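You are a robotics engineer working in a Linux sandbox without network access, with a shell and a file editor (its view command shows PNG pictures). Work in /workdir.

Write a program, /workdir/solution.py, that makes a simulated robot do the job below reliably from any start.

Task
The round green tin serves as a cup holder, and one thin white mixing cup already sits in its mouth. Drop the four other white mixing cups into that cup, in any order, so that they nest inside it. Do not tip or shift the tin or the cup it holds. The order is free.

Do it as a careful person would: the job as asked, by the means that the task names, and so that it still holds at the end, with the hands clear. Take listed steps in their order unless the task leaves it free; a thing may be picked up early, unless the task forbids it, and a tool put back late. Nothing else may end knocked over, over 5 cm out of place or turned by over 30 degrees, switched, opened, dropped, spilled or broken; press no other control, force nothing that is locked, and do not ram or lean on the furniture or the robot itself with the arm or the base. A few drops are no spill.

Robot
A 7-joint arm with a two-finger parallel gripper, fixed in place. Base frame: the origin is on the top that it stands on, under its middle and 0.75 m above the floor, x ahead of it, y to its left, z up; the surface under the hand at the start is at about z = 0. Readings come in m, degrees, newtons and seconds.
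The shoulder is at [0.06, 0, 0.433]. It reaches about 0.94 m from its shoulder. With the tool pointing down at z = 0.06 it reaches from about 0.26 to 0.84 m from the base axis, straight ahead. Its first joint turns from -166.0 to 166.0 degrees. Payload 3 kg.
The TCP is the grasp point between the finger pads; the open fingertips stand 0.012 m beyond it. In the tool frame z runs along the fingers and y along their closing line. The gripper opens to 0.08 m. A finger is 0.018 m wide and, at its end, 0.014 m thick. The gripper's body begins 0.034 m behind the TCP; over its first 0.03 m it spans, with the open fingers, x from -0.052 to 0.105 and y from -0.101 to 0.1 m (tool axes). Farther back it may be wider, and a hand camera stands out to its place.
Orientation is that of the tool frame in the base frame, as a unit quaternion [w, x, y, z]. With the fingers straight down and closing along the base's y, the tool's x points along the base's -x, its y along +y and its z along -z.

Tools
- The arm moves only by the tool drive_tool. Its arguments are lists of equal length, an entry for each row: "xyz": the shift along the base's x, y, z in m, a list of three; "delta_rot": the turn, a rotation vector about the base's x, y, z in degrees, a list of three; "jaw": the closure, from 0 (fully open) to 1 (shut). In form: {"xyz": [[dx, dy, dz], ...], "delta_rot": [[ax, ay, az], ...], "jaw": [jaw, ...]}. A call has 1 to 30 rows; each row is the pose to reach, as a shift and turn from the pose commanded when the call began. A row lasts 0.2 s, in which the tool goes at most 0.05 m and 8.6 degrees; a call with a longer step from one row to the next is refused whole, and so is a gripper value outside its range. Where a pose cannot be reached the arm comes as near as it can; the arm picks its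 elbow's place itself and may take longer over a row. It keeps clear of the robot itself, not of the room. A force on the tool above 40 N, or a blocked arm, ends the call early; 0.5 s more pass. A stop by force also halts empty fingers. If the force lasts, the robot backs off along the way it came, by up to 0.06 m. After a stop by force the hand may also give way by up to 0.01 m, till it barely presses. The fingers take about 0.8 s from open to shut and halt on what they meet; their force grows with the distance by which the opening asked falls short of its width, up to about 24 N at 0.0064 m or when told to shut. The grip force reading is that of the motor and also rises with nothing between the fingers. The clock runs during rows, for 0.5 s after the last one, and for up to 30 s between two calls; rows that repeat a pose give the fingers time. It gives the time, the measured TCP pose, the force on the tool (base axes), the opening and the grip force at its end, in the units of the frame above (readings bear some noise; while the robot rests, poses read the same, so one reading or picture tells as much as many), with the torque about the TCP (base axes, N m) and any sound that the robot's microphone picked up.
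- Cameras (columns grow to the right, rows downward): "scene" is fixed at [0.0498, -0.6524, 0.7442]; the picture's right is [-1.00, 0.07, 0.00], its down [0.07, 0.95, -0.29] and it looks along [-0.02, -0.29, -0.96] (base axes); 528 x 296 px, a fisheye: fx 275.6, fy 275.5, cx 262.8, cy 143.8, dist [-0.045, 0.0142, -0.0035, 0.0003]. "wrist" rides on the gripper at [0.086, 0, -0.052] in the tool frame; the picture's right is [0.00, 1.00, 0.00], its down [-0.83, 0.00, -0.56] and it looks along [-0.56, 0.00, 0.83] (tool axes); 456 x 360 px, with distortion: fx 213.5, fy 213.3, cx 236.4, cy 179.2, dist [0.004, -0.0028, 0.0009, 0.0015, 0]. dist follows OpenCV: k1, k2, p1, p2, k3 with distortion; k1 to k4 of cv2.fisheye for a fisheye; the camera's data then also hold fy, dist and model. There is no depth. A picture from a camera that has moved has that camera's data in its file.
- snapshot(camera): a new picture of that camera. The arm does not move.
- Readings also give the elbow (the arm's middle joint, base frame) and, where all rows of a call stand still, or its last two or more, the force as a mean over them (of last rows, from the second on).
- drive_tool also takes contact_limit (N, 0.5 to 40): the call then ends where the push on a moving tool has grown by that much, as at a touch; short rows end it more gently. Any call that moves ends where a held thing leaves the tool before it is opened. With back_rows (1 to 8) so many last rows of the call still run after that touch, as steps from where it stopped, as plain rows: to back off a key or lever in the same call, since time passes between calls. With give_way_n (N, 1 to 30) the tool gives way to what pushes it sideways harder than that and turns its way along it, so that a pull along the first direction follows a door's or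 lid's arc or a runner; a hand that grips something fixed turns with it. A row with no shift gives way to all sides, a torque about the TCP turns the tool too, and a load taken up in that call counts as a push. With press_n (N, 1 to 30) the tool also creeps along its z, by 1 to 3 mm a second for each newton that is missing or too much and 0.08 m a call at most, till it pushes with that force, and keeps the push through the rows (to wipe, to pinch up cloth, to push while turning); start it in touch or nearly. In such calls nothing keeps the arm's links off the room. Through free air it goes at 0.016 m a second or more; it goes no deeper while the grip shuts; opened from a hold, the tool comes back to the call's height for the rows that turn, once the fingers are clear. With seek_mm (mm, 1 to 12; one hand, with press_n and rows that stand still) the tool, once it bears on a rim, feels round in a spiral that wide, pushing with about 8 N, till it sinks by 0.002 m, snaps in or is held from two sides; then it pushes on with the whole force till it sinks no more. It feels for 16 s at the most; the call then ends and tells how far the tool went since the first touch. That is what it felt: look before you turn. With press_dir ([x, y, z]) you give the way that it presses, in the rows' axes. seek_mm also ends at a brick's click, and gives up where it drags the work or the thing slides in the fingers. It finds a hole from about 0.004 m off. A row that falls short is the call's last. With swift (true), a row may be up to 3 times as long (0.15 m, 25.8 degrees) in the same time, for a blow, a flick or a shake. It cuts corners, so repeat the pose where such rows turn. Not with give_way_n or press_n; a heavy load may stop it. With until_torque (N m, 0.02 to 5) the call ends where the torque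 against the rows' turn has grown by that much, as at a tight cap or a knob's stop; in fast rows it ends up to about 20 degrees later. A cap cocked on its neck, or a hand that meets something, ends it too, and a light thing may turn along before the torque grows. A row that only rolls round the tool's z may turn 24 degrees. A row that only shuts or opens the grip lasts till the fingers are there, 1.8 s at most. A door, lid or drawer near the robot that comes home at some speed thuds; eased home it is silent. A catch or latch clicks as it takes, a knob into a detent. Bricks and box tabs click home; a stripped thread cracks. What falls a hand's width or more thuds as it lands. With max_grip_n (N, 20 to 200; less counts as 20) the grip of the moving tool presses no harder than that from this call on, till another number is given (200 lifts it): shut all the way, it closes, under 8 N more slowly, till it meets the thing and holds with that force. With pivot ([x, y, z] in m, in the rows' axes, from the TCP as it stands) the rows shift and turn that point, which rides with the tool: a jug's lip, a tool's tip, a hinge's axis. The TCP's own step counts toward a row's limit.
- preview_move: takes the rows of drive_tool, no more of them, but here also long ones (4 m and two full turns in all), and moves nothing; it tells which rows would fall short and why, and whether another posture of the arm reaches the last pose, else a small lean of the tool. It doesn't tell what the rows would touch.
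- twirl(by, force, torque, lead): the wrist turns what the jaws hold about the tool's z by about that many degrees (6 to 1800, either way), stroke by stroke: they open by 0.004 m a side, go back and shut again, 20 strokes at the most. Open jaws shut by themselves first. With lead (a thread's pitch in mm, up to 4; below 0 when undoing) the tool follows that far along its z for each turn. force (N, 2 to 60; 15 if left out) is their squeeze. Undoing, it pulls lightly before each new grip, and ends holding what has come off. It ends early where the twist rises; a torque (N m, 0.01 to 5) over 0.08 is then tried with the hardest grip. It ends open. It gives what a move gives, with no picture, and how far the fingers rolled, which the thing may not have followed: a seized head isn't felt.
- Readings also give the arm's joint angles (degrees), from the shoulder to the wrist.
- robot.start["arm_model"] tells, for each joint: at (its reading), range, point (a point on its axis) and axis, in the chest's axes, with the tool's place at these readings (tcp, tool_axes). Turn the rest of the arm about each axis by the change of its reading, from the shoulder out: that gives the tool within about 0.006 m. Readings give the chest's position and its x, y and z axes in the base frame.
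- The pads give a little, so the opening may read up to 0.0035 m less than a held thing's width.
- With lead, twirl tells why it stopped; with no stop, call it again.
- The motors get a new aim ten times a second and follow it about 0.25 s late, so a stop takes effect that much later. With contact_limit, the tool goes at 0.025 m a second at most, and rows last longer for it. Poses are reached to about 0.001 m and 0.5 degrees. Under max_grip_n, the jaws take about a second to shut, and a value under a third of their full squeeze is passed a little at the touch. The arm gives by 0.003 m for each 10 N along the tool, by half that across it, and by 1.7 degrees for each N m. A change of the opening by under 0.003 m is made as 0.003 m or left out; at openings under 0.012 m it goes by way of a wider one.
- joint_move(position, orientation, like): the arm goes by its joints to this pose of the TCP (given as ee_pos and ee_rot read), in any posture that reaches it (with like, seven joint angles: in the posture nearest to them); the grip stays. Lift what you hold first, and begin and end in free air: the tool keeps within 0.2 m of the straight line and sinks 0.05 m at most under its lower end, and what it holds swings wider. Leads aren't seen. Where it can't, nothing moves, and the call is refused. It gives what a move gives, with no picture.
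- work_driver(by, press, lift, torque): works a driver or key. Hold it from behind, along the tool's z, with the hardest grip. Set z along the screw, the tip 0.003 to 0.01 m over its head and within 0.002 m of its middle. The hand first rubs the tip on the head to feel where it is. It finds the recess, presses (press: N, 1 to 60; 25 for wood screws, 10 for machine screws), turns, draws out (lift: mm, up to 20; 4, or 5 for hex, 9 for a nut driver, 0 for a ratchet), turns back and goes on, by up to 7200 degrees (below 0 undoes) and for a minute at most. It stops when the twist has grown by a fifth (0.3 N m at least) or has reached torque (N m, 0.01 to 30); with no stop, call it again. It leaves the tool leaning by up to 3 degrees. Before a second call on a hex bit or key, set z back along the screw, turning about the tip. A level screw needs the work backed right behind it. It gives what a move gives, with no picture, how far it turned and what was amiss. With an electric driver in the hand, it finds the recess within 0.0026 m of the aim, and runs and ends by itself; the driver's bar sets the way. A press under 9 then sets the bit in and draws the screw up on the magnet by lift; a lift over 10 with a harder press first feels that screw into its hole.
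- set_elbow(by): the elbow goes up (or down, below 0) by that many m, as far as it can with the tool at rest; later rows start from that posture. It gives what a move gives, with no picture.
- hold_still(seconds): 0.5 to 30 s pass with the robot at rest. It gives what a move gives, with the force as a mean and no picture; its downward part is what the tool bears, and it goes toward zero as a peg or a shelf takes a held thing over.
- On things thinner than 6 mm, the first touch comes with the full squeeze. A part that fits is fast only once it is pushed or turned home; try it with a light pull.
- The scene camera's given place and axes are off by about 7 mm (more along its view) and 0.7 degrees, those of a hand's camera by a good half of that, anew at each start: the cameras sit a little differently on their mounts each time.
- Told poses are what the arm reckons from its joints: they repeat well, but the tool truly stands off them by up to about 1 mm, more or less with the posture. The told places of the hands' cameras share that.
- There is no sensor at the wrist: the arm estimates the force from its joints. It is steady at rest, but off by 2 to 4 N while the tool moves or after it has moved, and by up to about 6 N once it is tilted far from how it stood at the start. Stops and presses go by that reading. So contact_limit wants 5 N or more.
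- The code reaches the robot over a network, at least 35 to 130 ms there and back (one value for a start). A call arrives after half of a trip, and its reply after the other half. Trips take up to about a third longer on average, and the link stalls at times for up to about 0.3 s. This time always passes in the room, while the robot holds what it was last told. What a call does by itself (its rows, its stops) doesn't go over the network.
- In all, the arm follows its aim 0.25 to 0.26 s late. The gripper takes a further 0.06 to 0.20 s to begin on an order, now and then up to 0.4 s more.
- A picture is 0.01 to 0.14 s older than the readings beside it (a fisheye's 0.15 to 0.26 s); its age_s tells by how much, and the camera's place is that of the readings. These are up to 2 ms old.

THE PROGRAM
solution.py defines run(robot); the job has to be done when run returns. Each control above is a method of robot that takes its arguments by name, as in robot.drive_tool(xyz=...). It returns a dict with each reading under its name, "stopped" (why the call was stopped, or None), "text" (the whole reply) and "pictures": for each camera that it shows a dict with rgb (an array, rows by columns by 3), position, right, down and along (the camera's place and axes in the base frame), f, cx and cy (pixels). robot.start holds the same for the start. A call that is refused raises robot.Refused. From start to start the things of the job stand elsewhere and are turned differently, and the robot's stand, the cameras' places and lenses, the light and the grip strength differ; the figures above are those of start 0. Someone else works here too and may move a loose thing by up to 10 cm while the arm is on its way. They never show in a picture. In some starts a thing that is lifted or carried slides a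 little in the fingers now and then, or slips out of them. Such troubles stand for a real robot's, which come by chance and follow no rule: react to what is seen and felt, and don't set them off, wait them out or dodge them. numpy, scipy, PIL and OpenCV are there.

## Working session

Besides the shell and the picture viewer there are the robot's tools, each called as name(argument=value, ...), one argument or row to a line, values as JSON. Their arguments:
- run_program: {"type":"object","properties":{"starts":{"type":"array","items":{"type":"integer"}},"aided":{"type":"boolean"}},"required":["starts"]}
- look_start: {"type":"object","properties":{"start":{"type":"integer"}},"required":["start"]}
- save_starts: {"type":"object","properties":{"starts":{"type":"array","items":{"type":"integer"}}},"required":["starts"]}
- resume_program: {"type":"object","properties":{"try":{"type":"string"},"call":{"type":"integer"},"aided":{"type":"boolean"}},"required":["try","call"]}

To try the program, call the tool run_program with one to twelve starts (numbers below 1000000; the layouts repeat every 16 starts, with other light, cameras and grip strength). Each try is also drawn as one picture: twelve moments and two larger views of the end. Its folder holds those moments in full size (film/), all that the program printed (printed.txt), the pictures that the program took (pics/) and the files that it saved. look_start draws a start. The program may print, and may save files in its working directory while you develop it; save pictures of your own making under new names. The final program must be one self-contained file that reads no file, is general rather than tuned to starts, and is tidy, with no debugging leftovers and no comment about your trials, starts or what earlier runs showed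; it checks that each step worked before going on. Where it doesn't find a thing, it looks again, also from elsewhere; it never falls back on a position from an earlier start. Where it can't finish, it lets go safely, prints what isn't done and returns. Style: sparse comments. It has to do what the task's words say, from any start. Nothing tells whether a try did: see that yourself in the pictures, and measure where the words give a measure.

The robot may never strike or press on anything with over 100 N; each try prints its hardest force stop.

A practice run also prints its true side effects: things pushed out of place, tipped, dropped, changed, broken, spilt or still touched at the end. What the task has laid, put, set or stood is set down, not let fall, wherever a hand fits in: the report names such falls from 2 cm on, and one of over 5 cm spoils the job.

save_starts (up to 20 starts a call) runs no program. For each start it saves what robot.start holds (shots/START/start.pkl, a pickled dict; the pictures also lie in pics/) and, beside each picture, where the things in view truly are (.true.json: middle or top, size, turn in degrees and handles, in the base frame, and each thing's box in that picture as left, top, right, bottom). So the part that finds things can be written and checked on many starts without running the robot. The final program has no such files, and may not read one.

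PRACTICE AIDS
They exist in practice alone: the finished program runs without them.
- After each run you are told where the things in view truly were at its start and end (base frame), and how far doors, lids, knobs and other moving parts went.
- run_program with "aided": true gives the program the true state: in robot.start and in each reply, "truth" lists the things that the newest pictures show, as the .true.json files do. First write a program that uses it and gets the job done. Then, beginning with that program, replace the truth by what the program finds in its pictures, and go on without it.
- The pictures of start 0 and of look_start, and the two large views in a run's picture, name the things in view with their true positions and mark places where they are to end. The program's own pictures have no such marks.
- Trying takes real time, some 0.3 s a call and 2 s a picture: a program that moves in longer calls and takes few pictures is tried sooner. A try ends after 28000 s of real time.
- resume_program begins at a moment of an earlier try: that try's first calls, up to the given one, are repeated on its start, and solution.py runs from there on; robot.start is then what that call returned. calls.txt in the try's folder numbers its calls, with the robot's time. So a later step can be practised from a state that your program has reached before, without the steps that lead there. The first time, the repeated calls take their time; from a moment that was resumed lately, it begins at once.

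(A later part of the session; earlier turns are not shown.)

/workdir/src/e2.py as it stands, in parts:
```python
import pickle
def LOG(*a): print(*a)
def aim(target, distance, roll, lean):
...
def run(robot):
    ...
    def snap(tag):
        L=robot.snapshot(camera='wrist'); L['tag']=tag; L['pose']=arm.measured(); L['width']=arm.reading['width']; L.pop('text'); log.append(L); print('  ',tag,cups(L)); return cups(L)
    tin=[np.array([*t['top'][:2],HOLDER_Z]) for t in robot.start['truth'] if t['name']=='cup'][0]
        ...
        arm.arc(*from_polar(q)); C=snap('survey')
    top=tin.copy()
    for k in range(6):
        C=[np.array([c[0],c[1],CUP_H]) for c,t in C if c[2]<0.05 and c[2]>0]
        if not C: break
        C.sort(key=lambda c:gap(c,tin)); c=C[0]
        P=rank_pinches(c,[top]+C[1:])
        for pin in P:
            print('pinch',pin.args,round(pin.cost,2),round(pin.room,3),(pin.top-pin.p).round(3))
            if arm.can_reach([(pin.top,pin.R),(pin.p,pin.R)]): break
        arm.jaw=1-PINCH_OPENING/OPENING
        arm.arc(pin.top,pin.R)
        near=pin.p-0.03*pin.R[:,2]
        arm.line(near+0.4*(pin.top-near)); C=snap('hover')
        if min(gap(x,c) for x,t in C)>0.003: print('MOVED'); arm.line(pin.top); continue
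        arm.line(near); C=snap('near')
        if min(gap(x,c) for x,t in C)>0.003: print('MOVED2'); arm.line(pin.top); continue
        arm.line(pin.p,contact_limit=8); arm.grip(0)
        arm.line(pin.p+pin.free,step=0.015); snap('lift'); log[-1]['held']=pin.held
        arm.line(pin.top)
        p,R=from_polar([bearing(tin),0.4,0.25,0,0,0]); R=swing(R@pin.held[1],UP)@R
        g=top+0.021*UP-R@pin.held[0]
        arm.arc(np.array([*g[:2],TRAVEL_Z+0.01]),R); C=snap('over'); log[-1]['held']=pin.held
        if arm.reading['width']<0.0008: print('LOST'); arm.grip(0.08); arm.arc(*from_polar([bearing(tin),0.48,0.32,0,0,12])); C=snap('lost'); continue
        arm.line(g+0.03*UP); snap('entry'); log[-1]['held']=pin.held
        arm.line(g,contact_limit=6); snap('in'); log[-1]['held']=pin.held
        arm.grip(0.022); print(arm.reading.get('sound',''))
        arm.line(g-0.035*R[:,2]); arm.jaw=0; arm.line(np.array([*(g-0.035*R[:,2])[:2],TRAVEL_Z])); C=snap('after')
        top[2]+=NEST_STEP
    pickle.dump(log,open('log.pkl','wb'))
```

run_program(
  starts=[3,15],
  aided=true,
)

```text
start 3: the program ran to its end; ended at 101 s after 93 calls; force stops 0; side effects: none; picture: runs/003_start3/film.png
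truly, at the start (base frame, m): mixing cup middle [0.319, -0.404, 0.023], turned -169.0 degrees; cup top [0.297, -0.269, 0.1], turned -45.0 degrees; mixing cup middle [0.119, -0.167, 0.023], turned 40.0 degrees; mixing cup middle [0.472, -0.343, 0.023], turned -144.0 degrees; mixing cup middle [0.473, -0.517, 0.023], turned 107.0 degrees; mixing cup middle [0.297, -0.269, 0.117], turned -45.0 degrees; fume fan switch middle [0.457, 0.003, 0.143], turned to -22.0 degrees (shut -22.0, open 22.0); tea tin middle [0.297, -0.269, 0.06], turned -45.0 degrees; fume fan rotor middle [0.459, 0.006, 0.07], turned to -0.0 degrees (shut 0.0, open 360.0); small gear middle [0.357, -0.081, 0.008], turned -45.0 degrees; circuit board jig middle [0.47, -0.166, 0.007], turned -45.0 degrees; fume fan middle [0.46, 0.007, 0.065], turned -25.0 degrees; large gear middle [0.318, -0.035, 0.008], turned -45.0 degrees
truly, at the end (base frame, m): cup top [0.297, -0.269, 0.1], turned -45.0 degrees; mixing cup middle [0.297, -0.269, 0.142], turned 89.0 degrees; mixing cup middle [0.297, -0.269, 0.118], turned -45.0 degrees; tea tin middle [0.297, -0.269, 0.06], turned -45.0 degrees; circuit board jig middle [0.47, -0.166, 0.007], turned -45.0 degrees; soldering iron middle [0.588, -0.211, 0.033], turned -45.0 degrees; tweezers leg middle [0.632, -0.373, 0.004], turned to -0.0 degrees (shut 0.0, open 6.0); tweezers middle [0.643, -0.375, 0.005], turned -41.0 degrees; soldering iron rest middle [0.601, -0.198, 0.021], turned 135.0 degrees; small gear middle [0.357, -0.081, 0.008], turned -45.0 degrees; solder reel middle [0.525, -0.087, 0.013], turned -45.0 degrees; charging tile middle [0.692, -0.348, 0.003], turned -45.0 degrees; charger mode switch middle [0.723, -0.31, 0.039], turned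 to -22.0 degrees (shut -22.0, open 22.0)
truly, parts that move: fume fan switch turns from -22 (shut) to 22 (open) degrees: -22 at the start, -22 to -22 on the way, -22 at the end; fume fan rotor turns from 0 (shut) to 360 (open) degrees: -0 at the start, -0 to -0 on the way, -0 at the end; ultrasonic bath start button slides from 0 (shut) to 2 (open) mm: -0 at the start, -0 to -0 on the way, -0 at the end; tweezers leg turns from 0 (shut) to 6 (open) degrees: -0 at the start, -0 to -0 on the way, -0 at the end; charger mode switch turns from -22 (shut) to 22 (open) degrees: -22 at the start, -22 to -22 on the way, -22 at the end; charger start button slides from 0 (shut) to 2 (open) mm: -0 at the start, -0 to -0 on the way, -0 at the end; servo tester dial turns from 0 (shut) to 140 (open) degrees: 0 at the start, 0 to 0 on the way, 0 at the end; servo tester switch turns from -22 (shut) to 22 (open) degrees: -22 at the start, -22 to -22 on the way, -22 at the end
 0.2448] [ 8. 15.  2.] err [ 0.2 -0.1 -0.2] 0.2 F [-1.3, 0.2, -0.6] w 0.0796  [-36  -9 -24 160  21  32 -30] 84.0
   after [([0.297, -0.269, 0.126], 0), ([0.298, -0.269, 0.137], 1), ([0.298, -0.269, 0.131], 0), ([0.473, -0.517, 0.023], 0), ([0.297, -0.269, 0.118], 0)]
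pinch (60, 1, 0, 0) 0.01 0.135 [0.    0.    0.202]
preview every row is in reach
drive [ 0.4927 -0.4842  0.2449] [ 18. -14.  -4.] err [ 0.6 -0.3 -0.1] 0.4 F [-1.2, 0.1, 2.4] w 0.0343  [-25  31 -22 108  -5  40 -10] 87.3
drive [ 0.4946 -0.4799  0.1408] [ 18. -14.  -4.] err [ 0.2 -0.  -0.4] 0.3 F [-1.1, -0.3, 1.2] w 0.0343  [-27  43 -20 106  -2  30  -9] 88.7
   hover [([0.297, -0.269, 0.126], 0), ([0.298, -0.269, 0.137], 1), ([0.298, -0.269, 0.131], 0), ([0.473, -0.517, 0.023], 0), ([0.297, -0.269, 0.118], 0)]
drive [ 0.4961 -0.4774  0.0716] [ 18. -14.  -4.] err [ 0.1 -0.2 -0.5] 0.3 F [-0.8, 1.2, 1.4] w 0.0343  [-28  52 -18 102  -1  25  -8] 89.8
   near [([0.297, -0.269, 0.126], 0), ([0.298, -0.269, 0.137], 1), ([0.298, -0.269, 0.131], 0), ([0.473, -0.517, 0.023], 0), ([0.297, -0.269, 0.118], 0)]
drive [ 0.4928 -0.4842  0.0434] [ 18. -14.  -4.] err [ 0.7 -0.3  0.3] 0.3 F [-0.8, -0.2, 0.9] w 0.0343  [-30  56 -17  99  -1  23  -8] 91.7
drive [ 0.4922 -0.4838  0.0431] [ 18. -14.  -4.] err [ 0.1  0.1 -0. ] 0.3 F [-0.1, -1.5, 1.1] w 0.0002  [-30  56 -17 100  -1  23  -8] 92.8
drive [ 0.4922 -0.4841  0.0547] [ 18. -14.  -4.] err [ 0.1 -0.2 -0.4] 0.3 F [-0.3, 0.5, -0.4] w 0.0  [-30  55 -18 100  -1  24  -9] 93.8
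   lift [([0.297, -0.269, 0.126], 0), ([0.298, -0.269, 0.137], 1), ([0.298, -0.269, 0.131], 0), ([0.472, -0.518, 0.035], 0), ([0.297, -0.269, 0.118], 0)]
drive [ 0.4925 -0.484   0.2453] [ 18. -14.  -5.] err [ 0.4 -0.1  0.3] 0.2 F [-0.5, -1.0, -0.9] w 0.0  [-25  31 -22 108  -5  39 -10] 95.9
drive [ 0.3257 -0.2435  0.2546] [ -6. -15.   2.] err [ 0.   0.2 -0.4] 0.2 F [0.1, 0.2, 0.9] w 0.0  [-11 -12 -30 160 -35  38  38] 98.3
   over [([0.297, -0.269, 0.126], 0), ([0.298, -0.269, 0.137], 1), ([0.298, -0.269, 0.131], 0), ([0.296, -0.27, 0.232], 2), ([0.297, -0.269, 0.118], 0)]
LOST
drive [ 0.3257 -0.2436  0.2543] [ -6. -15.   2.] err [ 0.   0.1 -0.7] 0.1 F [-1.6, -0.3, 0.7] w 0.0798  [-11 -11 -30 160 -35  38  38] 100.0
drive [ 0.3783 -0.361   0.3204] [ 0.  0. 12.] err [ 1.  -0.8  0.4] 0.5 F [-0.6, 0.6, 2.2] w 0.0798  [-10   5 -39 130   4  59  -3] 101.4
   lost [([0.297, -0.269, 0.126], 1), ([0.297, -0.269, 0.137], 0), ([0.297, -0.269, 0.131], 1), ([0.297, -0.269, 0.142], 0), ([0.297, -0.269, 0.118], 0)]

start 15: the program ran to its end; ended at 92 s after 83 calls; force stops 0; side effects: none; picture: runs/003_start15/film.png
truly, at the start (base frame, m): mixing cup middle [0.48, 0.4, 0.023], turned 9.0 degrees; cup top [0.304, 0.332, 0.1], turned 45.0 degrees; mixing cup middle [0.236, 0.206, 0.023], turned 155.0 degrees; mixing cup middle [0.383, 0.489, 0.023], turned -73.0 degrees; mixing cup middle [0.596, 0.694, 0.023], turned -131.0 degrees; mixing cup middle [0.304, 0.332, 0.117], turned 45.0 degrees; tea tin middle [0.304, 0.332, 0.06], turned 45.0 degrees
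truly, at the end (base frame, m): mixing cup middle [0.304, 0.332, 0.134], turned 11.0 degrees; cup top [0.304, 0.332, 0.1], turned 45.0 degrees; mixing cup middle [0.304, 0.332, 0.123], turned 134.0 degrees; mixing cup middle [0.304, 0.332, 0.129], turned -78.0 degrees; mixing cup middle [0.304, 0.333, 0.139], turned 162.0 degrees; mixing cup middle [0.304, 0.332, 0.118], turned 45.0 degrees; tea tin middle [0.304, 0.332, 0.06], turned 45.0 degrees; circuit board jig middle [0.202, 0.506, 0.007], turned 45.0 degrees; small gear middle [0.117, 0.392, 0.008], turned 45.0 degrees; soldering iron middle [0.247, 0.623, 0.033], turned 45.0 degrees; fume fan rotor middle [0.03, 0.494, 0.07], turned to -0.0 degrees (shut 0.0, open 360.0); soldering iron rest middle [0.233, 0.636, 0.021], turned -135.0 degrees; solder reel middle [0.122, 0.561, 0.013], turned 45.0 degrees; large gear middle [0.071, 0.354, 0.008], turned 45.0 degrees; tweezers leg middle [0.409, 0.667, 0.004], turned to -0.0 degrees (shut 0.0, open 6.0); tweezers middle [0.411, 0.678, 0.005], turned 49.0 degrees
truly, parts that move: tweezers leg turns from 0 (shut) to 6 (open) degrees: -0 at the start, -0 to -0 on the way, -0 at the end; fume fan rotor turns from 0 (shut) to 360 (open) degrees: -0 at the start, -0 to -0 on the way, -0 at the end; fume fan switch turns from -22 (shut) to 22 (open) degrees: -22 at the start, -22 to -22 on the way, -22 at the end; ultrasonic bath start button slides from 0 (shut) to 2 (open) mm: -0 at the start, -0 to -0 on the way, -0 at the end; servo tester dial turns from 0 (shut) to 140 (open) degrees: 0 at the start, 0 to 0 on the way, 0 at the end; servo tester switch turns from -22 (shut) to 22 (open) degrees: -22 at the start, -22 to -22 on the way, -22 at the end; charger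 mode switch turns from -22 (shut) to 22 (open) degrees: -22 at the start, -22 to -22 on the way, -22 at the end; charger start button slides from 0 (shut) to 2 (open) mm: -0 at the start, -0 to -0 on the way, -0 at the end
[0.3342 0.3089 0.2547] [ 5. 15.  1.] err [-0.6 -0.5 -0.3] 0.2 F [-0.2, 0.9, 0.1] w 0.08  [ 43  -2   3 151  26  36 -30] 70.9
drive [0.3442 0.3869 0.3194] [-0. -0. 12.] err [-0.1  0.1 -0.6] 0.2 F [-0.2, 0.6, 0.6] w 0.08  [ 46   3   8 130  -1  58   1] 72.4
   lost [([0.303, 0.332, 0.134], 0), ([0.304, 0.333, 0.123], 0), ([0.304, 0.332, 0.129], 0), ([0.596, 0.694, 0.023], 0), ([0.304, 0.332, 0.118], 0)]
pinch (225, 1, 0, 14) 3.78 0.228 [-0.021 -0.021  0.202]
preview every row is in reach
drive [0.5477 0.646  0.245 ] [ 82.  -4. -29.] err [-0.1  0.2  0. ] 0.3 F [-0.8, -0.2, 1.7] w 0.0341  [ 45  49   9  82 -25  22 -65] 77.2
drive [0.5546 0.6525 0.1398] [ 82.  -4. -29.] err [0.3 0.2 0.2] 0.2 F [-0.8, -0.3, 1.4] w 0.0341  [ 47  64   6  72 -26  16 -63] 78.5
   hover [([0.303, 0.332, 0.134], 0), ([0.304, 0.333, 0.123], 0), ([0.304, 0.332, 0.129], 0), ([0.596, 0.694, 0.023], 0)]
drive [0.5589 0.6566 0.0698] [ 82.  -4. -29.] err [ 0.2 -0.1  0.5] 0.2 F [-1.2, -0.1, 1.4] w 0.0341  [ 48  76   6  61 -26  16 -64] 79.5
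   near [([0.303, 0.332, 0.134], 0), ([0.304, 0.333, 0.123], 0), ([0.304, 0.332, 0.129], 0), ([0.596, 0.694, 0.023], 0)]
drive [0.5686 0.6673 0.0433] [ 83.  -4. -29.] err [-0.4  0.3  0.2] 0.2 F [-1.1, 1.1, 1.9] w 0.0341  [ 48  86   8  46 -24  21 -68] 81.5
drive [0.5693 0.6667 0.0425] [ 83.  -4. -29.] err [ 0.3 -0.3 -0.6] 0.3 F [-0.9, 0.2, 1.5] w 0.0017  [ 48  86   8  46 -24  21 -68] 82.6
drive [0.5688 0.6664 0.054 ] [ 83.  -4. -29.] err [-0.2 -0.6 -1.1] 0.2 F [0.0, -0.2, 0.6] w 0.0017  [ 48  83   8  49 -25  20 -67] 83.6
   lift [([0.303, 0.332, 0.134], 0), ([0.304, 0.333, 0.123], 0), ([0.304, 0.332, 0.129], 0), ([0.598, 0.699, 0.041], 14)]
drive [0.5476 0.6461 0.2449] [ 82.  -4. -29.] err [-0.2  0.3 -0.1] 0.2 F [-0.5, 0.6, 1.2] w 0.0017  [ 46  49   8  82 -24  21 -65] 85.6
drive [0.2733 0.3545 0.2551] [ -5. -15.   1.] err [ 0.1 -0.1  0.1] 0.3 F [0.2, 0.8, 1.3] w 0.0  [ 68  -2  -6 151 -26  36  30] 89.0
   over [([0.303, 0.332, 0.134], 0), ([0.304, 0.333, 0.123], 0), ([0.304, 0.332, 0.129], 0), ([0.306, 0.329, 0.226], 2), ([0.304, 0.332, 0.118], 0)]
LOST
drive [0.2732 0.3546 0.2548] [ -5. -15.   1.] err [ 0.  -0.  -0.2] 0.1 F [0.2, 0.3, 1.1] w 0.0794  [ 68  -2  -6 151 -26  36  30] 90.6
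drive [0.3437 0.3872 0.3196] [ 0.  0. 12.] err [-0.6  0.4 -0.4] 0.3 F [-0.9, 0.0, -1.0] w 0.0794  [ 64   3 -10 130   1  59  -1] 92.0
   lost [([0.304, 0.332, 0.134], 0), ([0.304, 0.332, 0.123], 0), ([0.304, 0.332, 0.129], 0), ([0.304, 0.333, 0.139], 0), ([0.304, 0.332, 0.118], 0)]
```

```bash
cd /workdir; python3 - <<'E'
s=open('src/e2.py').read()
s=s.replace("def LOG(*a): print(*a)","import builtins\n_F=open('log.txt','w')\ndef LOG(*a): builtins.print(*a,file=_F,flush=True)")
s=s.replace("print('  ',tag","LOG('  ',tag").replace("print('pinch'","LOG('pinch'").replace("print(arm.reading.get('sound',''))","LOG(arm.reading['text'].split(chr(10))[-1])")
s=s.replace("""        if arm.reading['width']<0.0008: print('LOST');""","""        want=arm.p+R@(pin.held[0]-0.023*pin.held[1]); x,t=min(C,key=lambda c:np.linalg.norm(c[0]-want)); print('inhand',(1000*R.T@(x-want)).round(),t,end='; ')
        if np.linalg.norm(x-want)>0.03: print('LOST',C);""")
s=s.replace("print('MOVED');","print('MOVED',c,C);").replace("print('MOVED2');","print('MOVED2',c,C);")
s=s.replace("    pickle.dump","    print(C)\n    pickle.dump")
open('src/e2.py','w').write(s)
E
cat src/a_arm.py src/c_plan.py src/e2.py > solution.py
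```

```text
(no output)
```

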